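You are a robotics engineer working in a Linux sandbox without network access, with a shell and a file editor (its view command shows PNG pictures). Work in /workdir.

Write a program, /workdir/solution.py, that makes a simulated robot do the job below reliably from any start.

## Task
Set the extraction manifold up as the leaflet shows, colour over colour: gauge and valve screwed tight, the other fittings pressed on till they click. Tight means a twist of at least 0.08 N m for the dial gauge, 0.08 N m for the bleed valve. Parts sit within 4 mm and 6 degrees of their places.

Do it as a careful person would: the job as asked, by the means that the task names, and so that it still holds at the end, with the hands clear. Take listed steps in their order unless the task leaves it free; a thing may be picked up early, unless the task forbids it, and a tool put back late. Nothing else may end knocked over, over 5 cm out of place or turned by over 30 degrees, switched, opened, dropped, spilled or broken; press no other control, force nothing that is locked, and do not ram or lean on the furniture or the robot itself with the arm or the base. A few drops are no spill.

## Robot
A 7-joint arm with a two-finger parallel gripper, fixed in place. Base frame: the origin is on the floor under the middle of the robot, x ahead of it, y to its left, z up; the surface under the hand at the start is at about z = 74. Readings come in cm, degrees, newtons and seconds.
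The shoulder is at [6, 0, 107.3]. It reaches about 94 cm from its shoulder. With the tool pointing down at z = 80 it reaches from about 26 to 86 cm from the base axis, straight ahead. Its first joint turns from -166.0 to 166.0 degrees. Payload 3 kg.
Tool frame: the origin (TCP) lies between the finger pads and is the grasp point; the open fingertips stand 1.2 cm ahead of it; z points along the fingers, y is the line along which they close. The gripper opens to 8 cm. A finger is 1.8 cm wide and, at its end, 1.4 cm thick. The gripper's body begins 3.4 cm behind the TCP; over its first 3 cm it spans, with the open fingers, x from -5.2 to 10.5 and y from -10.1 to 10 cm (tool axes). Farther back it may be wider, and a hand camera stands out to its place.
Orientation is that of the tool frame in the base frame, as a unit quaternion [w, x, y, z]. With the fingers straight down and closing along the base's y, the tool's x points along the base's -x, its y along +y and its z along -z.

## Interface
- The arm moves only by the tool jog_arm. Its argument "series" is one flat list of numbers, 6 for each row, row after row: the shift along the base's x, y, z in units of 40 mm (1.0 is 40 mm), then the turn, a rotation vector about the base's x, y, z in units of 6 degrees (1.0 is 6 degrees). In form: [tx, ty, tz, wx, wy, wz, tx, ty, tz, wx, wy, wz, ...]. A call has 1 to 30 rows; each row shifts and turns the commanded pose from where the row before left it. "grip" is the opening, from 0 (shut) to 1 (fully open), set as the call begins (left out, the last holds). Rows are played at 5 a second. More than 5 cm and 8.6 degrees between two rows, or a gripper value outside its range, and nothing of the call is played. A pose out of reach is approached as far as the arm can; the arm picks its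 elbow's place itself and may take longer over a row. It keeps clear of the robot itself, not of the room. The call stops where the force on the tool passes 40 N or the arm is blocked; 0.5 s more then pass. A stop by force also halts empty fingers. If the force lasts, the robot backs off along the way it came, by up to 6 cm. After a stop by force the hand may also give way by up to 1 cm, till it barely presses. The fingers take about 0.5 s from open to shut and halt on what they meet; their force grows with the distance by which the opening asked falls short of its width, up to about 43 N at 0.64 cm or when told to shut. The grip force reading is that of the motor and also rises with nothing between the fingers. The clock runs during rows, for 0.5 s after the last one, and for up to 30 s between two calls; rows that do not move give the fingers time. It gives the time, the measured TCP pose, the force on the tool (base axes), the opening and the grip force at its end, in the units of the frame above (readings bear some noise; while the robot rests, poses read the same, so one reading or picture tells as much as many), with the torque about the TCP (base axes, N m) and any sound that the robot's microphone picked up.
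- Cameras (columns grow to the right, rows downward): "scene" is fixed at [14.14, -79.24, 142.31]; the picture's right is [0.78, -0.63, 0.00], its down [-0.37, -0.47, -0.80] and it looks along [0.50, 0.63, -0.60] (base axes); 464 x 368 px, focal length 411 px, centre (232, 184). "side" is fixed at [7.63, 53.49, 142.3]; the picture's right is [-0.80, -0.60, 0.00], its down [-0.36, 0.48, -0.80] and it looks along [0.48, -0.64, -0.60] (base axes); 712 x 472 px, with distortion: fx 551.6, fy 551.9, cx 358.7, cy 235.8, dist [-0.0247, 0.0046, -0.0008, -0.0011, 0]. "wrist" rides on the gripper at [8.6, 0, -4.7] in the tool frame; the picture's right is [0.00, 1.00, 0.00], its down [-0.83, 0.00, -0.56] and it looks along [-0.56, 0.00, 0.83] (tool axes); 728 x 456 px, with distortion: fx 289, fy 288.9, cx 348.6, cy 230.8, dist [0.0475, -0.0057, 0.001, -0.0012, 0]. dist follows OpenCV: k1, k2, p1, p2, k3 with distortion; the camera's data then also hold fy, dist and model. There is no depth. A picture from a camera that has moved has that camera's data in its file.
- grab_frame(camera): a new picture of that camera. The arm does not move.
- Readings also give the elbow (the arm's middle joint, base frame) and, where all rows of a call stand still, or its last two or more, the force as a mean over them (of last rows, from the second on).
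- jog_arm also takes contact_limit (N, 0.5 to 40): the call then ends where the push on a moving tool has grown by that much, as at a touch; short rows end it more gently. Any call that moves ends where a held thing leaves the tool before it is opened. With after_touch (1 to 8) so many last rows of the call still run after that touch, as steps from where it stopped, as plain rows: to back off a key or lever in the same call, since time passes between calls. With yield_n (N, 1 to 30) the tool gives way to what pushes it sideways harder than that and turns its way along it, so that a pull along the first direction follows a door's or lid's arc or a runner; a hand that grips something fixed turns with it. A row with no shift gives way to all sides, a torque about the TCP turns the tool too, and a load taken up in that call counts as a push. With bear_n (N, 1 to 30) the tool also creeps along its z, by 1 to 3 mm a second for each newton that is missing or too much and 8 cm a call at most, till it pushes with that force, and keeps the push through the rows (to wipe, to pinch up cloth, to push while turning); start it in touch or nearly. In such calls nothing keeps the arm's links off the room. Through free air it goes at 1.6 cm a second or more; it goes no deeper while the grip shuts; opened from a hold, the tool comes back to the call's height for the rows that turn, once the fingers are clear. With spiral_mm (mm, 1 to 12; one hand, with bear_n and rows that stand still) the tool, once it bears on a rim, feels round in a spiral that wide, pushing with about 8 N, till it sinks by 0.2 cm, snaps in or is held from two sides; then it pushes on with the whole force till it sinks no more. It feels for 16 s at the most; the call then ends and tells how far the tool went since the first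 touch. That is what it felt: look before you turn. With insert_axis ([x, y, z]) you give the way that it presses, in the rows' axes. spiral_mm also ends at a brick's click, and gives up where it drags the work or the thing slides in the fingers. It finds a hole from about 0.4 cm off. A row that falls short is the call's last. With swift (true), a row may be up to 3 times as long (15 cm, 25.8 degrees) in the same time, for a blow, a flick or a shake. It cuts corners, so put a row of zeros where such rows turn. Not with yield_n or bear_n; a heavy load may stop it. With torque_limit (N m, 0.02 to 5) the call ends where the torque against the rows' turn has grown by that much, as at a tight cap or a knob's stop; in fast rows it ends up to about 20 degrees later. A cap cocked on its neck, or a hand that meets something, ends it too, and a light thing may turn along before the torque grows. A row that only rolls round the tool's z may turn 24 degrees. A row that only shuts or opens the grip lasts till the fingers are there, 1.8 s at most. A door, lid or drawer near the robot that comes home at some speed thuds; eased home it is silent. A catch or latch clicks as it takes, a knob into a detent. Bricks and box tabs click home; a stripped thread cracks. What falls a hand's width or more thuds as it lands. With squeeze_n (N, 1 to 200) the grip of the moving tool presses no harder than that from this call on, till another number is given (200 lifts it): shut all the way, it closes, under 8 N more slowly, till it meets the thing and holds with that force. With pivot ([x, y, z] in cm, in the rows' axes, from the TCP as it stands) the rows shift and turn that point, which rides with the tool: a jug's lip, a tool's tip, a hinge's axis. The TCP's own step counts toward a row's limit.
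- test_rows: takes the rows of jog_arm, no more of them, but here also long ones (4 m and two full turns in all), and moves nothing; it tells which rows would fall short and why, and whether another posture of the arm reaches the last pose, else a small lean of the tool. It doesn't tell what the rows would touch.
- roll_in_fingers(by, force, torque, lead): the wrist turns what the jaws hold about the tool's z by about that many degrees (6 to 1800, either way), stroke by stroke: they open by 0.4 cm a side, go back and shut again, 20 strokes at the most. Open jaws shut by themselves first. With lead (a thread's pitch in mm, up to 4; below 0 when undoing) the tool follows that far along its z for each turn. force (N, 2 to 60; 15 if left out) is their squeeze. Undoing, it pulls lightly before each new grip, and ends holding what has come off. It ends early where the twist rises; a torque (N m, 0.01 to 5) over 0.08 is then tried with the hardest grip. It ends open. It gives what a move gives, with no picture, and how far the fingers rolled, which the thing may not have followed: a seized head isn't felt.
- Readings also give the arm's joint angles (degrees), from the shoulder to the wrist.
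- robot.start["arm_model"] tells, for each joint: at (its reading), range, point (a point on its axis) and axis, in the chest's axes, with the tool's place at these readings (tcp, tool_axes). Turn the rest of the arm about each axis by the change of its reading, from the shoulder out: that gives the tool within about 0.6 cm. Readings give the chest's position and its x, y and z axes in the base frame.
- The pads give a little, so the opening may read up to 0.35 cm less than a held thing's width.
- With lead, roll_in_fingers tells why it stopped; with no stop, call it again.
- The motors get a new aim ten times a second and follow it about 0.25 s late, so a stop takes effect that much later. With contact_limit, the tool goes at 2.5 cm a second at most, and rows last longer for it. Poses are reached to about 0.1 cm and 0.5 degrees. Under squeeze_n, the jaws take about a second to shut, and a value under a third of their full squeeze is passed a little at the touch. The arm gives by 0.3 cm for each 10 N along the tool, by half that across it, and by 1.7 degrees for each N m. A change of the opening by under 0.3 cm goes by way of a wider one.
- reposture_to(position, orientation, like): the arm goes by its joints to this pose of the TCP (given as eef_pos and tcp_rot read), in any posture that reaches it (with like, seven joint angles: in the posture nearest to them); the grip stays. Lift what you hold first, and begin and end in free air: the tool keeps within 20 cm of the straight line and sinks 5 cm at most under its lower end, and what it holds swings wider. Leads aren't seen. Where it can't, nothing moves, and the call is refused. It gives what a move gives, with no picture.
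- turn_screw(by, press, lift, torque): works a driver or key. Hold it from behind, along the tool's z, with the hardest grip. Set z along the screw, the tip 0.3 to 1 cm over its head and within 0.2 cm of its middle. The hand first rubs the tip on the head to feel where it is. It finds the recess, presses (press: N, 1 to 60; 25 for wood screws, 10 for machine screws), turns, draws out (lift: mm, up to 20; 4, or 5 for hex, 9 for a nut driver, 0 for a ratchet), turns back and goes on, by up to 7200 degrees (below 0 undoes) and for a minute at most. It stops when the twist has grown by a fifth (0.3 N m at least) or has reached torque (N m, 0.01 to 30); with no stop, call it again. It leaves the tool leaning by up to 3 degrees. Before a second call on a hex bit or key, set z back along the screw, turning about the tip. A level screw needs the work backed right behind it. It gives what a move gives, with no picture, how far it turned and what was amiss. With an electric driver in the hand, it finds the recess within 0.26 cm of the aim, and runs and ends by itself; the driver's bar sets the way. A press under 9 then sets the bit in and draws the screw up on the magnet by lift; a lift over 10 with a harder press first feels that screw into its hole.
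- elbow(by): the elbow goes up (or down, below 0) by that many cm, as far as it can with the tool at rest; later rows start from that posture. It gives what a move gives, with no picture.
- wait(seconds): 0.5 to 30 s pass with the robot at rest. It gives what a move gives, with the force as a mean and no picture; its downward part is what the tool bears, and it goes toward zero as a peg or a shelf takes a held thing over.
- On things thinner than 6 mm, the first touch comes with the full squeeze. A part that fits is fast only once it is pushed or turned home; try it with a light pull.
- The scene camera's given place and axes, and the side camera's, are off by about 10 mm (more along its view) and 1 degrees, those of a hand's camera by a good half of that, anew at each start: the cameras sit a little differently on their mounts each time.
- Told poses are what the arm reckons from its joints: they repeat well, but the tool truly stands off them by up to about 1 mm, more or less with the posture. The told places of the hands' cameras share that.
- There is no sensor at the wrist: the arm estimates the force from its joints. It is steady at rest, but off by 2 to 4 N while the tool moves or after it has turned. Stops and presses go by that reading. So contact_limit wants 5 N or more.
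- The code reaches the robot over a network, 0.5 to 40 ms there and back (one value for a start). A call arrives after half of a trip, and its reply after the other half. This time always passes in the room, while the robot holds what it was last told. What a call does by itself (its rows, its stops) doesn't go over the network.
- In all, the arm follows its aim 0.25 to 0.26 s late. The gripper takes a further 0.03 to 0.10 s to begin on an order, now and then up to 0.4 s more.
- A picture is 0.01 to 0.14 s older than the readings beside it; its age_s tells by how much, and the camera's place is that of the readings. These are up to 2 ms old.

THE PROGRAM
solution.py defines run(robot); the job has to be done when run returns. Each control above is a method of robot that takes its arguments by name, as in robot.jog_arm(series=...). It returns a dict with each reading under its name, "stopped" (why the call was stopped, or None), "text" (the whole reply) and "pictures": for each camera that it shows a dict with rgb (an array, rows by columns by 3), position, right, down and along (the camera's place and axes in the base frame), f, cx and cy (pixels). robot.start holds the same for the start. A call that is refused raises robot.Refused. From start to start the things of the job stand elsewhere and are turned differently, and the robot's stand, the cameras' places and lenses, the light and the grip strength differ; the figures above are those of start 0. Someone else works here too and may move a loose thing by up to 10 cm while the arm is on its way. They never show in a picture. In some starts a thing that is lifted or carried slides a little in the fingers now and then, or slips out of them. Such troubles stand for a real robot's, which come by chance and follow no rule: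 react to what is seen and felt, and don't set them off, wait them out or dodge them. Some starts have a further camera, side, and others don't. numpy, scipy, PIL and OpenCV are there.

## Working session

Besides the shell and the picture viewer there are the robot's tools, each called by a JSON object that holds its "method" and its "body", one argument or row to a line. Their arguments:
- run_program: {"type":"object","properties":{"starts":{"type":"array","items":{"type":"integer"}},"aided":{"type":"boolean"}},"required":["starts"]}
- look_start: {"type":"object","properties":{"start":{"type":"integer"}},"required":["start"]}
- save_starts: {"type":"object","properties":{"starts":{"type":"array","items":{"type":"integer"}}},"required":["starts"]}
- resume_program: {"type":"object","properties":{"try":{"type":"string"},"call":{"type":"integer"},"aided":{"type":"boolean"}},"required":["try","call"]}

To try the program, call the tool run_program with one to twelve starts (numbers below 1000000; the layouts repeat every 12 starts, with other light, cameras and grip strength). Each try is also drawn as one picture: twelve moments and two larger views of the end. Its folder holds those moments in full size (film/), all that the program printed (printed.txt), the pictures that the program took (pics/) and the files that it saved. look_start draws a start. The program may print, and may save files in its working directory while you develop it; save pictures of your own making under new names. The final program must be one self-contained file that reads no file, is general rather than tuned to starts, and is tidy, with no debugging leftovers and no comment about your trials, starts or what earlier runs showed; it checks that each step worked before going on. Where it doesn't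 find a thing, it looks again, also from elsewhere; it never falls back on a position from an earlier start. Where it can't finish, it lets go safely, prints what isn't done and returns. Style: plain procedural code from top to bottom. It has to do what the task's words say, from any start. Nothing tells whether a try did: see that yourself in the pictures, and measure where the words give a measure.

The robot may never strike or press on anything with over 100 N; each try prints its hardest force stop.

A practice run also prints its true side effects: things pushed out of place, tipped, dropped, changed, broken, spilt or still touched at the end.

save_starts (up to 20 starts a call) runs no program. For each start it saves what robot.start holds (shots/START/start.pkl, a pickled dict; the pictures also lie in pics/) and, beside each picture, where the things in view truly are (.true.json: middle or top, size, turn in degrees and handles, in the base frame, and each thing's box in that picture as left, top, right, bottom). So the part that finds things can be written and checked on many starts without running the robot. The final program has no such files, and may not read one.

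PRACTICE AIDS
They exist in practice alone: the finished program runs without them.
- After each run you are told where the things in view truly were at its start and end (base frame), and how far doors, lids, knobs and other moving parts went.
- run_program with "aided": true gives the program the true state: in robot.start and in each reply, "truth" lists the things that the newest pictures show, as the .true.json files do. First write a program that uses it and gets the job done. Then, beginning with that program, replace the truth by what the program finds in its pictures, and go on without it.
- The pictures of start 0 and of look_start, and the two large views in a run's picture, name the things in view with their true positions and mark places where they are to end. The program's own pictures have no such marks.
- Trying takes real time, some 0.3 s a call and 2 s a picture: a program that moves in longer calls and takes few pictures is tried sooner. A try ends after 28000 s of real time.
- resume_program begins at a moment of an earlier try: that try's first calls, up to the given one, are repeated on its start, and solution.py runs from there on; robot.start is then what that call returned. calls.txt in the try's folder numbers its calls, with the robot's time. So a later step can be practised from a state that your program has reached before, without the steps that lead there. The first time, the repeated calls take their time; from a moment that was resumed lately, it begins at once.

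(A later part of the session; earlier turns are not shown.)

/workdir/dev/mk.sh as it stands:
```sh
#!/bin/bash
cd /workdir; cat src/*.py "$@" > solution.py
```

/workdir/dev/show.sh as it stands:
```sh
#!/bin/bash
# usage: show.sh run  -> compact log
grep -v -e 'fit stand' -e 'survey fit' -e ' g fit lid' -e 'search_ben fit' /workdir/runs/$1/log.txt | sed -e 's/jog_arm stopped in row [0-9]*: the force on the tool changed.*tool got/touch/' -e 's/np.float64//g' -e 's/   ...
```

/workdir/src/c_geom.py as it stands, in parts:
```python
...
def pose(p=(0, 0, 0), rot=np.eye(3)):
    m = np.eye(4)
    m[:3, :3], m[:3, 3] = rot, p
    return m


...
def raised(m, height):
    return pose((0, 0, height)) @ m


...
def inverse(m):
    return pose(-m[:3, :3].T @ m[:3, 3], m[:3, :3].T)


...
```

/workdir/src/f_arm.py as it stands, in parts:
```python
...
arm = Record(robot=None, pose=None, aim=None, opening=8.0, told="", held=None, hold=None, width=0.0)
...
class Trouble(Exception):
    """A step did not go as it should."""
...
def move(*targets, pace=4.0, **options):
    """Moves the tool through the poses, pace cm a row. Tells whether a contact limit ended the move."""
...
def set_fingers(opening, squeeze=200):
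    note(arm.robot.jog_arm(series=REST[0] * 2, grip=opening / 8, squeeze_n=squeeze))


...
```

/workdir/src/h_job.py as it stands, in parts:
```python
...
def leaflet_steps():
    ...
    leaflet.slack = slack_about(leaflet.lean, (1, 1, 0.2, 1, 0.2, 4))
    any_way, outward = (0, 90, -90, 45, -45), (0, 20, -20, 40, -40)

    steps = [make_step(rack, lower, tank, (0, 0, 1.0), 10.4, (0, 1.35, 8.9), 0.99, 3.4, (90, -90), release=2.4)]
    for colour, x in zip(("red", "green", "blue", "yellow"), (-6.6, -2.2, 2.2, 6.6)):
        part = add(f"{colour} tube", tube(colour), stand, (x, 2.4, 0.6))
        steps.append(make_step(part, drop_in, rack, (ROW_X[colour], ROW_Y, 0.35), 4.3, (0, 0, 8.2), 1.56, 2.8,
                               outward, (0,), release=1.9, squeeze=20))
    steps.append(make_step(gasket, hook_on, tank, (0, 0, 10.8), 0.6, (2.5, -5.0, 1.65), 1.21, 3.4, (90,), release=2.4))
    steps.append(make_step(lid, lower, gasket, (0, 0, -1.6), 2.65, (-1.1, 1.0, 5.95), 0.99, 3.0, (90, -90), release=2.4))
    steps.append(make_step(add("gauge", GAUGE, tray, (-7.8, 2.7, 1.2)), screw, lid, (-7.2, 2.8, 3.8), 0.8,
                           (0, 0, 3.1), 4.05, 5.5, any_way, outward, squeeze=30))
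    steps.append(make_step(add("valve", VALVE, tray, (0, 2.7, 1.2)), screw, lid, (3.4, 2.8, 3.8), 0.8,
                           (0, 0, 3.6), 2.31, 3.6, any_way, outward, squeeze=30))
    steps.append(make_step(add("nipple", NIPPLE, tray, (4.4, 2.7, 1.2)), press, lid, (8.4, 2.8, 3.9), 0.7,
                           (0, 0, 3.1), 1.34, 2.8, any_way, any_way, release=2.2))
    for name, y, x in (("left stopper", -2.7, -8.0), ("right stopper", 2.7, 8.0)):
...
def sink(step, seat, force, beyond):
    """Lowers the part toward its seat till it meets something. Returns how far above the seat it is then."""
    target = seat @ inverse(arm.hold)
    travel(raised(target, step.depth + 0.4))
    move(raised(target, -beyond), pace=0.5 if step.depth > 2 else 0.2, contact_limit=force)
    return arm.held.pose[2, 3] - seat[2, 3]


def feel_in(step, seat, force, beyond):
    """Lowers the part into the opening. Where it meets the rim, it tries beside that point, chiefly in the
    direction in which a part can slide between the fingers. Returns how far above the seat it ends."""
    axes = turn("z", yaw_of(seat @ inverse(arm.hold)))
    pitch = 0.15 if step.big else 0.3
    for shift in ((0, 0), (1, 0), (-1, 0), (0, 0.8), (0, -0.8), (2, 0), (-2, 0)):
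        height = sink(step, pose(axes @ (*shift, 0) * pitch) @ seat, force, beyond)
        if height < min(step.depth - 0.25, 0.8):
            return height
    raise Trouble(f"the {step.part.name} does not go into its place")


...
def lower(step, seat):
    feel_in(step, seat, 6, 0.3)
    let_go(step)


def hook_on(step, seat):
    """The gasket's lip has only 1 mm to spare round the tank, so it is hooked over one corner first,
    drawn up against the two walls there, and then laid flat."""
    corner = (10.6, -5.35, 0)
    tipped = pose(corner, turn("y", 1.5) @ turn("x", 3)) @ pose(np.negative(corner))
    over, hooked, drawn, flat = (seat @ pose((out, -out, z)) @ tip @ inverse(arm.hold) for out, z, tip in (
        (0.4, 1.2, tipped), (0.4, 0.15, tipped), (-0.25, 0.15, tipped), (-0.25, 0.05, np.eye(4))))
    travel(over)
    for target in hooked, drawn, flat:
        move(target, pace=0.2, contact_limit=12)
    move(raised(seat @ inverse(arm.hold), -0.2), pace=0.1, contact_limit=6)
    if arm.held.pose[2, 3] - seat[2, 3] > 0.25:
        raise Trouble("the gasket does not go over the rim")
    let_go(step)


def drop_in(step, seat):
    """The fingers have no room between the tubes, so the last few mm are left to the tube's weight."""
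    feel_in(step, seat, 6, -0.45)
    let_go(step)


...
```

{"method": "resume_program", "body": {
  "try": "016_start0",
  "call": 200,
  "aided": true
}}

```text
start 0: the program ran to its end; ended at 309 s after 57 calls; force stops 0; side effects: spe lid is still touched; picture: runs/018_start0/film.png
truly, at the start (base frame, cm): manifold tank middle [61.6, -10.0, 79.7], turned -110.0 degrees; collection rack middle [69.9, 18.8, 78.9], turned -88.0 degrees; tank gasket middle [56.4, 15.0, 74.5], turned -99.0 degrees; manifold lid middle [70.5, -36.2, 77.0], turned -108.0 degrees; red banded tube middle [85.6, 14.4, 78.9], turned -101.0 degrees; yellow banded tube middle [87.2, 23.1, 78.9], turned -101.0 degrees; green banded tube middle [84.8, 10.1, 78.9], turned -101.0 degrees; blue banded tube middle [86.4, 18.8, 78.9], turned -101.0 degrees; dial gauge middle [55.3, -33.6, 77.1], turned -113.0 degrees; bleed valve middle [52.3, -40.8, 76.9], turned -113.0 degrees; hose nipple middle [50.6, -44.8, 77.4], turned -113.0 degrees; port stopper middle [43.9, -46.8, 76.5], turned -113.0 degrees; port stopper middle [48.9, -48.9, 76.5], turned -113.0 degrees; red stopcock middle [48.6, -34.5, 77.2], turned -113.0 degrees; yellow stopcock middle [45.2, -42.6, 77.2], turned -113.0 degrees; green stopcock middle [50.3, -30.4, 77.2], turned -113.0 degrees
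truly, at the end (base frame, cm): manifold tank middle [61.7, -10.0, 79.7], turned -110.0 degrees; collection rack middle [61.6, -9.9, 79.9], turned -110.0 degrees; tank gasket middle [61.8, -10.0, 85.3], turned -110.0 degrees; manifold lid middle [61.8, -10.0, 86.3], turned -110.0 degrees; red banded tube middle [61.4, -4.8, 79.7], turned -109.0 degrees; yellow banded tube middle [60.3, -7.6, 79.7], turned -97.0 degrees; green banded tube middle [59.3, -10.7, 79.7], turned -92.0 degrees; blue banded tube middle [58.1, -13.7, 79.7], turned -127.0 degrees; dial gauge middle [55.3, -33.6, 77.1], turned -113.0 degrees; bleed valve middle [52.3, -40.8, 76.9], turned -113.0 degrees; hose nipple middle [50.6, -44.8, 77.4], turned -113.0 degrees; port stopper middle [43.9, -46.8, 76.5], turned -113.0 degrees; port stopper middle [48.9, -48.9, 76.5], turned -113.0 degrees; red stopcock middle [48.6, -34.5, 77.2], turned -113.0 degrees; yellow stopcock middle [45.2, -42.6, 77.2], turned -113.0 degrees; green stopcock middle [50.3, -30.4, 77.2], turned -113.0 degrees
3.0 [ 0.01 -0.06  2.98 -0.03 -0.13 -0.02] F [-1.08 -1.45 -2.1 ] M [ 0.28 -0.12  0.04] ([61.8, -10.0, 89.2], -110.0, 0) [61.6, -10.0, 79.7]
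2.4 [-0.01 -0.02  2.37 -0.03 -0.13 -0.02] F [-0.94 -1.82 -2.7 ] M [ 0.33 -0.13  0.  ] ([61.8, -10.0, 88.6], -110.0, 0) [61.6, -10.0, 79.7]
2.1 [ 0.   -0.02  2.11 -0.03 -0.13 -0.02] F [-1.56 -0.98 -2.1 ] M [ 0.21 -0.19 -0.02] ([61.8, -10.0, 88.4], -110.0, 0) [61.6, -10.0, 79.7]
1.9 [-0.02 -0.01  1.98 -0.12 -0.06  0.05] F [ 0.1  -1.77  0.3 ] M [ 0.09 -0.    0.1 ] ([61.8, -10.0, 88.2], -110.0, 0) [61.6, -10.0, 79.7]
1.7 [-0.01 -0.03  1.96 -0.12 -0.06 -0.02] F [-0.03 -3.2   4.1 ] M [ 0.06 -0.05  0.06] ([61.8, -10.0, 88.2], -110.0, 0) [61.6, -10.0, 79.7]
1.4 [ 0.01 -0.07  1.91  0.04 -0.03  0.14] F [-1.02 -1.32 -3.8 ] M [ 0.21 -0.13  0.1 ] ([61.7, -10.0, 87.4], -110.0, 0) [61.6, -10.0, 79.7]
1.0 [ 0.03 -0.11  0.69 -0.24  0.17 -0.01] F [-1.61 -4.4  -2.4 ] M [ 0.   -0.3   0.01] ([61.8, -10.0, 86.9], -110.0, 0) [61.6, -10.0, 79.7]
0.5 [ 0.   -0.1   0.31 -0.24  0.17 -0.01] F [-0.32 -4.15 -1.7 ] M [-0.24 -0.31 -0.04] ([61.8, -10.0, 86.6], -110.0, 0) [61.6, -10.0, 79.7]
((1, 0), 0.15) [ 0.07 -0.08  0.37 -0.09  0.19 -0.01] F [-1.45 -3.38 -2.3 ] M [-0.19 -0.21 -0.03]
((1, 0), 0.3) [ 0.14 -0.09  0.38 -0.27  0.33 -0.01] F [-1.68 -4.21 -3.9 ] M [-0.22 -0.14 -0.04]
((1, 0), 0.45) [ 0.19 -0.08  0.44 -0.23  0.58 -0.01] F [-5.66 -2.87 -3.8 ] M [-0.24 -0.13 -0.05]
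((-1, 0), 0.15) [ 0.06 -0.06  0.43 -0.07 -0.38 -0.02] F [-0.26 -5.51 -3.8 ] M [-0.16 -0.45 -0.08]
((-1, 0), 0.3) [ 0.01 -0.05  0.45 -0.07 -0.38 -0.02] F [ 2.89 -6.3  -3.3 ] M [-0.23 -0.51  0.11]
((-1, 0), 0.45) [ 0.03 -0.05  0.47 -0.11 -0.63 -0.02] F [ 7.7 -6.7 -2.6] M [-0.1  -0.73  0.05]
((0, 1), 0.15) [-0.01  0.04  0.46 -0.7  -0.08 -0.02] F [ 3.46 -7.9  -3.3 ] M [-0.22 -0.7   0.02]
((0, 1), 0.3) [ 0.01  0.16  0.49 -0.38 -0.02 -0.02] F [ 1.92 -8.66 -3.9 ] M [-0.37 -0.74  0.01]
((0, 1), 0.45) [-0.01  0.3   0.49 -0.56  0.11 -0.01] F [ 2.68 -9.87 -1.9 ] M [-0.29 -0.5   0.07]
((0, -1), 0.15) [-0.02  0.03  0.47  0.17  0.15 -0.01] F [ 1.84 -4.55 -3.7 ] M [-0.08 -0.46 -0.13]
((0, -1), 0.3) [-0.03 -0.01  0.56  0.65  0.24 -0.01] F [ 2.15 -1.25 -3.4 ] M [ 0.11 -0.45 -0.16]
((0, -1), 0.45) [-0.01 -0.14  0.65  0.86 -0.05 -0.02] F [ 3.06  0.35 -2.5 ] M [ 0.23 -0.35 -0.16]
down [-0.03 -0.05  0.05 -0.11  0.35 -0.01] F [ 4.23 -7.09  2.7 ] M [-0.18 -0.02  0.04] ([61.8, -10.0, 86.3], -110.0, 0) [61.7, -10.0, 79.7]
```

```bash
cd /workdir && python3 - <<'EOF'
h='src/h_job.py'
s=open(h).read()
def rep(a,b):
    global s
    assert a in s,a; s=s.replace(a,b)
rep('(2.5, -5.0, 1.65)','(2.5, -5.0, 1.8)')
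rep('''(0.4, 1.2, tipped), (0.4, 0.15, tipped), (-0.25, 0.15, tipped), (-0.25, 0.05, np.eye(4))))''','''(0.4, 1.2, tipped), (0.4, 0.15, tipped), (-0.25, 0.15, tipped), (-0.25, 0.25, np.eye(4))))''')
rep('''    move(raised(seat @ inverse(arm.hold), -0.2), pace=0.1, contact_limit=6)
    if arm.held.pose[2, 3] - seat[2, 3] > 0.25:
''','''    middle = arm.held.pose @ pose((0.12, -0.12, 0)) @ inverse(arm.hold)
    move(middle, raised(middle, -0.4), pace=0.1, contact_limit=8)
    if arm.held.pose[2, 3] - seat[2, 3] > 0.4:
''')
rep('feel_in(step, seat, 6, 0.3)\n    let_go','feel_in(step, seat, 15, 0.25)\n    let_go')
rep('feel_in(step, seat, 6, -0.45)','feel_in(step, seat, 13, -0.45)')
rep('feel_in(step, seat, 6, 0.3)\n    part','feel_in(step, seat, 8, 0.0)\n    part')
rep('pitch = 0.15 if step.big else 0.3','pitch = 0.18 if step.big else 0.25')
rep('pace=0.5 if step.depth > 2 else 0.2','pace=0.4 if step.depth > 2 else 0.2')
open(h,'w').write(s)
EOF
cat > dev/goon.py <<'EOF'
_mount=mount
def mount(step):
    try: _mount(step)
    except Trouble as e:
        print('SKIP',step.part.name)
        if step.big: raise
        if arm.held: arm.held=None; set_fingers(4)
        step.part.pose=pose((0,300,0)); step.part.base=None
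_sb=search_bench
def search_bench(thing):
    if thing.name not in ('lid','rack','gasket','tank','tray','stand'): raise Trouble('lost')
    return _sb(thing)
EOF
dev/mk.sh dev/log.py dev/goon.py
```

```text
(no output)
```

{"method": "run_program", "body": {
  "starts": [1,2,3,4,5,6],
  "aided": true
}}

```text
start 1: the program ran to its end; ended at 733 s after 436 calls; force stops 3, the hardest at 40 N; side effects: none; picture: runs/019_start1/film.png
truly, at the start (base frame, cm): manifold tank middle [54.4, -11.4, 79.7], turned -95.0 degrees; collection rack middle [69.3, 13.5, 78.9], turned -90.0 degrees; tank gasket middle [47.6, 17.5, 74.5], turned -102.0 degrees; manifold lid middle [69.1, -39.1, 77.0], turned -96.0 degrees; red banded tube middle [85.1, 14.2, 78.9], turned -95.0 degrees; yellow banded tube middle [85.9, 23.0, 78.9], turned -95.0 degrees; green banded tube middle [84.7, 9.8, 78.9], turned -95.0 degrees; blue banded tube middle [85.5, 18.6, 78.9], turned -95.0 degrees; dial gauge middle [58.0, -30.1, 77.1], turned -101.0 degrees; bleed valve middle [56.5, -37.8, 76.9], turned -101.0 degrees; hose nipple middle [55.7, -42.1, 77.4], turned -101.0 degrees; port stopper middle [49.5, -45.4, 76.5], turned -101.0 degrees; port stopper middle [54.8, -46.4, 76.5], turned -101.0 degrees; red stopcock middle [51.6, -32.4, 77.2], turned -101.0 degrees; yellow stopcock middle [49.9, -41.0, 77.2], turned -101.0 degrees; green stopcock middle [52.4, -28.1, 77.2], turned -101.0 degrees
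truly, at the end (base frame, cm): manifold tank middle [54.4, -11.4, 79.7], turned -95.0 degrees; collection rack middle [54.5, -11.3, 79.9], turned -95.0 degrees; tank gasket middle [54.4, -11.3, 85.3], turned -95.0 degrees; manifold lid middle [54.5, -11.3, 86.3], turned -95.0 degrees; red banded tube middle [53.1, -6.4, 79.7], turned -96.0 degrees; yellow banded tube middle [52.7, -9.5, 79.7], turned -96.0 degrees; green banded tube middle [52.5, -12.6, 79.7], turned -96.0 degrees; blue banded tube middle [52.2, -15.9, 79.7], turned -95.0 degrees; dial gauge middle [58.0, -4.4, 89.0], turned -179.0 degrees; bleed valve middle [57.0, -15.0, 88.8], turned -88.0 degrees; hose nipple middle [55.7, -42.1, 77.4], turned -101.0 degrees; port stopper middle [53.3, -3.2, 88.4], turned 148.0 degrees; port stopper middle [51.7, -19.1, 88.4], turned -115.0 degrees; red stopcock middle [52.5, -6.3, 89.1], turned -96.0 degrees; yellow stopcock middle [52.2, -9.5, 89.1], turned -96.0 degrees; green stopcock middle [52.4, -28.1, 77.2], turned -101.0 degrees
Once more: the nipple is not in its place on the tray.
Once more: the nipple is not in its place on the tray.
Once more: the nipple is not in its place on the tray.
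SKIP nipple
Once more: the arm was stopped in row 6: the force on the tool passed its limit at 40 N (the readings are from after the stop); the commanded pose is now the measured one.
Once more: the arm was stopped in row 6: the force on the tool passed its limit at 40 N (the readings are from after the stop); the commanded pose is now the measured one.
Once more: the arm was stopped in row 6: the force on the tool passed its limit at 40 N (the readings are from after the stop); the commanded pose is now the measured one.
SKIP green stopcock
Once more: the green cartridge did not click, -0.57 cm above its seat.
Once more: the green cartridge did not click, -0.51 cm above its seat.
Once more: the green cartridge did not click, -0.56 cm above its seat.
SKIP green cartridge

start 2: the program ran to its end; ended at 308 s after 223 calls; force stops 0; side effects: spe lid is still touched; picture: runs/019_start2/film.png
truly, at the start (base frame, cm): manifold tank middle [59.5, -10.9, 79.7], turned -74.0 degrees; collection rack middle [69.2, 14.8, 78.9], turned -90.0 degrees; tank gasket middle [55.1, 19.0, 74.5], turned -102.0 degrees; manifold lid middle [70.8, -39.0, 77.0], turned -94.0 degrees; red banded tube middle [83.9, 11.1, 78.9], turned -84.0 degrees; yellow banded tube middle [83.0, 19.9, 78.9], turned -84.0 degrees; green banded tube middle [84.3, 6.7, 78.9], turned -84.0 degrees; blue banded tube middle [83.4, 15.5, 78.9], turned -84.0 degrees; dial gauge middle [49.2, -28.7, 77.1], turned -71.0 degrees; bleed valve middle [51.7, -36.1, 76.9], turned -71.0 degrees; hose nipple middle [53.1, -40.3, 77.4], turned -71.0 degrees; port stopper middle [49.4, -46.2, 76.5], turned -71.0 degrees; port stopper middle [54.5, -44.4, 76.5], turned -71.0 degrees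; red stopcock middle [44.8, -33.8, 77.2], turned -71.0 degrees; yellow stopcock middle [47.6, -42.1, 77.2], turned -71.0 degrees; green stopcock middle [43.4, -29.6, 77.2], turned -71.0 degrees
truly, at the end (base frame, cm): manifold tank middle [59.5, -10.9, 79.7], turned -74.0 degrees; collection rack middle [59.5, -10.8, 79.9], turned -74.0 degrees; tank gasket middle [59.5, -11.0, 85.3], turned -74.0 degrees; manifold lid middle [59.4, -11.1, 91.6], turned -74.0 degrees; red banded tube middle [56.3, -6.8, 79.7], turned -75.0 degrees; yellow banded tube middle [57.1, -9.7, 79.7], turned -74.0 degrees; green banded tube middle [58.0, -12.8, 79.7], turned -33.0 degrees; blue banded tube middle [59.0, -15.9, 79.7], turned -74.0 degrees; dial gauge middle [49.2, -28.7, 77.1], turned -71.0 degrees; bleed valve middle [51.7, -36.1, 76.9], turned -71.0 degrees; hose nipple middle [53.1, -40.3, 77.4], turned -71.0 degrees; port stopper middle [49.4, -46.2, 76.5], turned -71.0 degrees; port stopper middle [54.5, -44.4, 76.5], turned -71.0 degrees; red stopcock middle [44.8, -33.8, 77.2], turned -71.0 degrees; yellow stopcock middle [47.6, -42.1, 77.2], turned -71.0 degrees; green stopcock middle [43.4, -29.6, 77.2], turned -71.0 degrees
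Once more: the lid does not go into its place.
Once more: the lid does not go into its place.
Once more: the lid does not go into its place.
SKIP lid
Stopped: the lid could not be put in its place. Not done: lid, gauge, valve, nipple, left stopper, right stopper, red stopcock, yellow stopcock, green stopcock, blue stopcock, red cartridge, yellow cartridge, green cartridge, blue cartridge.

start 3: the program ran to its end; ended at 673 s after 446 calls; force stops 0; side effects: none; picture: runs/019_start3/film.png
truly, at the start (base frame, cm): manifold tank middle [59.6, -10.2, 79.7], turned -94.0 degrees; collection rack middle [68.4, 15.3, 78.9], turned -88.0 degrees; tank gasket middle [43.1, 10.4, 74.5], turned -94.0 degrees; manifold lid middle [67.9, -38.7, 77.0], turned -114.0 degrees; red banded tube middle [86.0, 16.9, 78.9], turned -71.0 degrees; yellow banded tube middle [83.0, 25.1, 78.9], turned -71.0 degrees; green banded tube middle [87.5, 12.7, 78.9], turned -71.0 degrees; blue banded tube middle [84.5, 21.0, 78.9], turned -71.0 degrees; dial gauge middle [52.6, -28.2, 77.1], turned -102.0 degrees; bleed valve middle [50.9, -35.8, 76.9], turned -102.0 degrees; hose nipple middle [50.0, -40.1, 77.4], turned -102.0 degrees; port stopper middle [43.8, -43.3, 76.5], turned -102.0 degrees; port stopper middle [49.1, -44.4, 76.5], turned -102.0 degrees; red stopcock middle [46.2, -30.3, 77.2], turned -102.0 degrees; yellow stopcock middle [44.3, -38.9, 77.2], turned -102.0 degrees; green stopcock middle [47.1, -26.0, 77.2], turned -102.0 degrees
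truly, at the end (base frame, cm): manifold tank middle [59.7, -10.2, 79.7], turned -94.0 degrees; collection rack middle [59.8, -10.0, 79.9], turned -94.0 degrees; tank gasket middle [59.8, -10.1, 85.3], turned -94.0 degrees; manifold lid middle [59.7, -10.1, 86.3], turned -94.0 degrees; red banded tube middle [58.2, -5.2, 79.7], turned -93.0 degrees; yellow banded tube middle [58.0, -8.2, 79.7], turned -95.0 degrees; green banded tube middle [57.7, -11.4, 79.7], turned -95.0 degrees; blue banded tube middle [57.5, -14.7, 79.7], turned -96.0 degrees; dial gauge middle [63.1, -3.1, 89.0], turned -176.0 degrees; bleed valve middle [81.2, -27.5, 75.0], turned -6.0 degrees; hose nipple middle [50.0, -40.1, 77.4], turned -102.0 degrees; port stopper middle [58.3, -2.0, 88.4], turned 175.0 degrees; port stopper middle [57.2, -17.9, 88.4], turned -94.0 degrees; red stopcock middle [57.7, -5.1, 89.1], turned -93.0 degrees; yellow stopcock middle [57.4, -8.3, 89.1], turned -95.0 degrees; green stopcock middle [57.2, -11.5, 89.1], turned -94.0 degrees
Once more: the valve does not get tight.
Once more: the nipple is not in its place on the tray.
Once more: the nipple is not in its place on the tray.
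Once more: the nipple is not in its place on the tray.
SKIP nipple

start 4: the program ran to its end; ended at 740 s after 436 calls; force stops 0; side effects: none; picture: runs/019_start4/film.png
truly, at the start (base frame, cm): manifold tank middle [56.8, -9.4, 79.7], turned -70.0 degrees; collection rack middle [68.5, 17.8, 78.9], turned -93.0 degrees; tank gasket middle [52.9, 16.8, 74.5], turned -73.0 degrees; manifold lid middle [69.6, -37.5, 77.0], turned -117.0 degrees; red banded tube middle [86.1, 16.2, 78.9], turned -77.0 degrees; yellow banded tube middle [84.1, 24.8, 78.9], turned -77.0 degrees; green banded tube middle [87.1, 11.9, 78.9], turned -77.0 degrees; blue banded tube middle [85.1, 20.5, 78.9], turned -77.0 degrees; dial gauge middle [54.9, -29.9, 77.1], turned -103.0 degrees; bleed valve middle [53.1, -37.5, 76.9], turned -103.0 degrees; hose nipple middle [52.1, -41.8, 77.4], turned -103.0 degrees; port stopper middle [45.8, -44.8, 76.5], turned -103.0 degrees; port stopper middle [51.1, -46.1, 76.5], turned -103.0 degrees; red stopcock middle [48.5, -31.9, 77.2], turned -103.0 degrees; yellow stopcock middle [46.4, -40.5, 77.2], turned -103.0 degrees; green stopcock middle [49.5, -27.6, 77.2], turned -103.0 degrees
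truly, at the end (base frame, cm): manifold tank middle [56.7, -9.4, 79.7], turned -71.0 degrees; collection rack middle [56.8, -9.3, 79.9], turned -71.0 degrees; tank gasket middle [56.8, -9.4, 85.3], turned -71.0 degrees; manifold lid middle [56.8, -9.5, 86.3], turned -70.0 degrees; red banded tube middle [53.3, -5.5, 79.7], turned -70.0 degrees; yellow banded tube middle [54.4, -8.4, 79.7], turned -71.0 degrees; green banded tube middle [55.5, -11.4, 79.7], turned -74.0 degrees; blue banded tube middle [56.5, -14.5, 79.7], turned -72.0 degrees; dial gauge middle [57.0, -1.8, 89.0], turned 46.0 degrees; bleed valve middle [60.6, -11.8, 88.8], turned -64.0 degrees; hose nipple middle [52.1, -41.8, 77.4], turned -104.0 degrees; port stopper middle [52.2, -2.7, 88.4], turned -161.0 degrees; port stopper middle [57.6, -17.7, 88.4], turned -70.0 degrees; red stopcock middle [52.9, -5.8, 89.1], turned -72.0 degrees; yellow stopcock middle [54.0, -8.8, 89.1], turned -73.0 degrees; green stopcock middle [55.0, -11.8, 89.1], turned -77.0 degrees
Once more: the nipple is not in its place on the tray.
Once more: the nipple is not in its place on the tray.
Once more: the nipple is not in its place on the tray.
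SKIP nipple

start 5: the program ran to its end; ended at 714 s after 428 calls; force stops 3, the hardest at 40 N; side effects: none; picture: runs/019_start5/film.png
truly, at the start (base frame, cm): manifold tank middle [58.1, -11.5, 79.7], turned -109.0 degrees; collection rack middle [69.1, 16.0, 78.9], turned -100.0 degrees; tank gasket middle [44.4, 15.9, 74.5], turned -84.0 degrees; manifold lid middle [71.4, -38.7, 77.0], turned -92.0 degrees; red banded tube middle [86.0, 13.3, 78.9], turned -77.0 degrees; yellow banded tube middle [84.0, 21.8, 78.9], turned -77.0 degrees; green banded tube middle [87.0, 9.0, 78.9], turned -77.0 degrees; blue banded tube middle [85.0, 17.6, 78.9], turned -77.0 degrees; dial gauge middle [58.3, -31.2, 77.1], turned -111.0 degrees; bleed valve middle [55.5, -38.5, 76.9], turned -111.0 degrees; hose nipple middle [53.9, -42.6, 77.4], turned -111.0 degrees; port stopper middle [47.2, -44.7, 76.5], turned -111.0 degrees; port stopper middle [52.3, -46.7, 76.5], turned -111.0 degrees; red stopcock middle [51.7, -32.3, 77.2], turned -111.0 degrees; yellow stopcock middle [48.5, -40.5, 77.2], turned -111.0 degrees; green stopcock middle [53.3, -28.2, 77.2], turned -111.0 degrees
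truly, at the end (base frame, cm): manifold tank middle [58.1, -11.5, 79.7], turned -109.0 degrees; collection rack middle [58.2, -11.4, 79.9], turned -109.0 degrees; tank gasket middle [58.3, -11.5, 85.3], turned -109.0 degrees; manifold lid middle [58.2, -11.4, 86.3], turned -110.0 degrees; red banded tube middle [58.0, -6.2, 79.7], turned -110.0 degrees; yellow banded tube middle [84.0, 21.6, 78.9], turned -76.0 degrees; green banded tube middle [55.8, -12.3, 79.7], turned -108.0 degrees; blue banded tube middle [54.8, -15.2, 79.7], turned -110.0 degrees; dial gauge middle [63.2, -5.6, 89.0], turned 167.0 degrees; bleed valve middle [59.7, -15.6, 88.8], turned -102.0 degrees; hose nipple middle [53.9, -42.6, 77.4], turned -111.0 degrees; port stopper middle [59.0, -3.2, 88.4], turned 160.0 degrees; port stopper middle [53.6, -18.3, 88.4], turned -110.0 degrees; red stopcock middle [57.5, -6.1, 89.1], turned -110.0 degrees; yellow stopcock middle [56.4, -9.1, 89.1], turned -111.0 degrees; green stopcock middle [53.3, -28.2, 77.2], turned -112.0 degrees
Once more: the yellow tube is not in its place on the stand.
Once more: the yellow tube is not in its place on the stand.
Once more: the yellow tube is not in its place on the stand.
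SKIP yellow tube
Once more: the nipple is not in its place on the tray.
Once more: the nipple is not in its place on the tray.
Once more: the nipple is not in its place on the tray.
SKIP nipple
Once more: the arm was stopped in row 6: the force on the tool passed its limit at 40 N (the readings are from after the stop); the commanded pose is now the measured one.
Once more: the arm was stopped in row 6: the force on the tool passed its limit at 40 N (the readings are from after the stop); the commanded pose is now the measured one.
Once more: the arm was stopped in row 6: the force on the tool passed its limit at 40 N (the readings are from after the stop); the commanded pose is now the measured one.
SKIP green stopcock
Once more: the green cartridge did not click, -0.51 cm above its seat.
Once more: the green cartridge did not click, -0.56 cm above its seat.
Once more: the green cartridge did not click, -0.51 cm above its seat.
SKIP green cartridge

start 6: the program ran to its end; ended at 716 s after 431 calls; force stops 0; side effects: none; picture: runs/019_start6/film.png
truly, at the start (base frame, cm): manifold tank middle [56.7, -11.1, 79.7], turned -62.0 degrees; collection rack middle [67.9, 16.4, 78.9], turned -90.0 degrees; tank gasket middle [50.4, 18.9, 74.5], turned -90.0 degrees; manifold lid middle [74.3, -34.6, 77.0], turned -89.0 degrees; red banded tube middle [85.3, 16.8, 78.9], turned -80.0 degrees; yellow banded tube middle [83.7, 25.4, 78.9], turned -80.0 degrees; green banded tube middle [86.0, 12.4, 78.9], turned -80.0 degrees; blue banded tube middle [84.5, 21.1, 78.9], turned -80.0 degrees; dial gauge middle [59.4, -32.6, 77.1], turned -89.0 degrees; bleed valve middle [59.5, -40.4, 76.9], turned -89.0 degrees; hose nipple middle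 [59.6, -44.8, 77.4], turned -89.0 degrees; port stopper middle [54.3, -49.3, 76.5], turned -89.0 degrees; port stopper middle [59.7, -49.2, 76.5], turned -89.0 degrees; red stopcock middle [53.6, -36.1, 77.2], turned -89.0 degrees; yellow stopcock middle [53.8, -44.9, 77.2], turned -89.0 degrees; green stopcock middle [53.6, -31.7, 77.2], turned -89.0 degrees
truly, at the end (base frame, cm): manifold tank middle [56.7, -11.1, 79.7], turned -62.0 degrees; collection rack middle [56.7, -11.0, 79.9], turned -62.0 degrees; tank gasket middle [56.7, -11.1, 85.3], turned -62.0 degrees; manifold lid middle [56.7, -11.1, 86.3], turned -62.0 degrees; red banded tube middle [52.8, -7.7, 79.7], turned -62.0 degrees; yellow banded tube middle [54.3, -10.5, 79.7], turned -62.0 degrees; green banded tube middle [55.7, -13.2, 79.7], turned -19.0 degrees; blue banded tube middle [57.3, -16.1, 79.7], turned -62.0 degrees; dial gauge middle [55.7, -3.4, 89.0], turned -148.0 degrees; bleed valve middle [60.7, -12.7, 88.8], turned -56.0 degrees; hose nipple middle [59.6, -44.7, 77.4], turned -89.0 degrees; port stopper middle [51.1, -4.9, 88.4], turned -152.0 degrees; port stopper middle [58.7, -19.1, 88.4], turned -62.0 degrees; red stopcock middle [52.3, -7.9, 89.1], turned -63.0 degrees; yellow stopcock middle [53.8, -10.8, 89.1], turned -62.0 degrees; green stopcock middle [55.3, -13.6, 89.1], turned -62.0 degrees
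Once more: the nipple is not in its place on the tray.
Once more: the nipple is not in its place on the tray.
Once more: the nipple is not in its place on the tray.
SKIP nipple
```

```bash
cd /workdir; for s in 1 2 3 4 5 6; do echo "== $s"; dev/show.sh 019_start$s | grep -e sink -e mount -e TRUTH -e TEXT -e 'roll_in' -e 'fit nipple' | awk '/mount/{printf "\n%s %s:",$3,$4} /sink/{printf " %s",$3} /roll_in/{printf " roll%s",$NF} /fit nipple/{printf " (%s)",$5} /TEXT/{printf " TEXT"}' | tr '\n' '|' | cut -c1-900; echo; done; dev/show.sh 019_start3 190 | sed -n '/mount valve/,/mount nipple/p'; grep roll_in runs/019_start1/log.txt | cut -c1-250
```

```text
== 1
|rack : 0.04|red tube: 0.38|green tube: 0.43|blue tube: 0.4|yellow tube: 0.39|gasket :|lid : 0.05|gauge : 0.39 roll1000.0'] roll64.0']|valve : 0.25 roll1010.0'] roll42.0']|nipple : (0.19) (0.27) (0.19)|mount nipple:|left stopper: 0.02|right stopper: 0.04|red stopcock: 0.05|yellow stopcock: 0.05|green stopcock:|mount green:|blue stopcock: 0.04|red cartridge: 0.19|yellow cartridge: 0.2|green cartridge: -0.57 -0.51 -0.56|mount green:|blue cartridge: 0.14

== 2
|rack : 0.01|red tube: 0.41|green tube: 0.46|blue tube: 0.48|yellow tube: 0.44|gasket :|lid : 0.8 2.06 1.97 2.04 2.04 2.06 1.86 1.03 1.31 1.28 1.33 1.2 1.34 1.21 0.98 1.32 1.32 1.31 1.32 1.32 1.2|mount lid:

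== 3
|rack : 0.0|red tube: 0.39|green tube: 0.41|blue tube: 0.45|yellow tube: 0.42|gasket :|lid : 1.92 2.08 2.32 2.09 1.28 0.06|gauge : 0.44 roll1030.0'] roll32.0']|valve : 0.34 roll140.0'] roll0.0'] roll0.0']|nipple : (0.27) (0.27) (0.27)|mount nipple:|left stopper: -0.01|right stopper: 0.07|red stopcock: 0.03|yellow stopcock: 0.04|green stopcock: -0.02|blue stopcock: 0.06|red cartridge: 0.32|yellow cartridge: 0.22|green cartridge: 0.34|blue cartridge: 0.33

== 4
|rack : 0.03|red tube: 0.36|green tube: 0.48|blue tube: 0.45|yellow tube: 0.52|gasket :|lid : 0.1|gauge : 0.63 0.47 roll1060.0'] roll136.0']|valve : 0.3 roll1070.0'] roll2.0']|nipple : (0.22) (0.13) (0.13)|mount nipple:|left stopper: 0.06|right stopper: 0.05|red stopcock: -0.0|yellow stopcock: 0.03|green stopcock: 0.12|blue stopcock: 0.09|red cartridge: 0.18|yellow cartridge: 0.22|green cartridge: 0.13|blue cartridge: 0.14

== 5
|rack : -0.03|red tube: 0.45|green tube: 0.4|blue tube: 0.42|yellow tube:|mount yellow:|gasket :|lid : 0.03|gauge : 0.4 roll1020.0'] roll42.0']|valve : 0.27 roll1030.0'] roll59.0']|nipple : (0.18) (0.18) (0.18)|mount nipple:|left stopper: 0.02|right stopper: 0.05|red stopcock: 0.01|yellow stopcock: 0.02|green stopcock:|mount green:|blue stopcock: 0.09|red cartridge: 0.34|yellow cartridge: 0.39|green cartridge: -0.51 -0.56 -0.51|mount green:|blue cartridge: 0.37

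== 6
|rack : 0.03|red tube: 0.43|green tube: 0.41|blue tube: 0.38|yellow tube: 0.46|gasket :|lid : -0.05|gauge : 0.45 roll1070.0'] roll2.0']|valve : 0.24 roll1080.0'] roll2.0']|nipple : (0.19) (0.13) (0.19)|mount nipple:|left stopper: 0.05|right stopper: 0.0|red stopcock: -0.03|yellow stopcock: -0.05|green stopcock: 0.05|blue stopcock: 0.06|red cartridge: 0.25|yellow cartridge: 0.18|green cartridge: 0.11|blue cartridge: 0.2

[205|367] mount valve
[205|367] grasp heading 23 lean 0 room 0.48 ((1.2722218725854067e-14), 0.3)
[207|371] still_ther fit tray 0.95 d [-0.11 0. -0.1 -0.05 -0.01 0.14] 
[207|371] still_ther fit valve 1.00 d [-0.01 -0. 0. -0.02 0.22 -0. ] err [-0.12 -0.02 0.05] yaw -0.2 tilt 0.3/0
[209|373] still_ther fit tray 0.76 d [ 0.05 -0.01 0.02 -0.09 0.04 -0.02] 
[209|373] still_ther fit valve 0.92 d [ 0.01 -0.06 0. -0.63 -0.19 0. ] err [-0.06 -0.07 0.07] yaw -0.2 tilt 0.8/0
[214|379] pick fit valve 0.49 d [-0.04 0.35 0.01 4.15 0.06 0.02] err [-0.02 0.05 0.02] yaw -0.1 tilt 4.0/0
[215|380] picked w 2.28
[218|383] stays fit lid 0.91 d [-0.06 -0.11 0.01 -0.03 0.07 0.01] err [-0.01 -0.11 0.03] yaw -0.1 tilt 0.5/0
[220|384] bring fit valve 0.79 d [-0.01 0.09 -0.06 -0.3 0.08 0.21] err [-0.08 0.2 -0.08] yaw -0.1 tilt 0.4/4
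[220|384] stays fit lid 0.83 d [ 0.02 -0.01 0.04 -0.07 0.01 0.04] err [ 0.01 -0.11 0.07] yaw -0.0 tilt 0.6/0
[222|388] touch [] F [-0.7, 0.3, -2.4] w 2.28 []
[222|388] sink 0.34 lateral [0.01 0.12]
[223|409] roll_in_fingers the grip shut on nothing ['heard: thud'] F [0.8, 0.9, 0.1] w 0.0 ['fingers rolled: 140.0']
[224|411] roll_in_fingers the jaws are shut, and hold nothing [] F [0.8, 0.9, 0.1] w 0.0 ['fingers rolled: 0.0']
[225|413] roll_in_fingers the jaws are shut, and hold nothing [] F [1.0, 0.8, 0.2] w 0.0 ['fingers rolled: 0.0']
[225|413] mount nipple
[195|337]    roll_in_fingers None [] F [-1.8, -1.9, -0.4] w 6.16 ['fingers rolled: 1000.0']
[196|361]    roll_in_fingers the twist at the wrist rose to the torque asked for [] F [-0.5, -1.0, 0.6] w 6.16 ['fingers rolled: 64.0']
[216|443]    roll_in_fingers None [] F [-2.6, -2.2, -2.9] w 3.63 ['fingers rolled: 1010.0']
[217|466]    roll_in_fingers the twist at the wrist rose to the torque asked for [] F [1.5, 2.9, 1.7] w 3.73 ['fingers rolled: 42.0']
```

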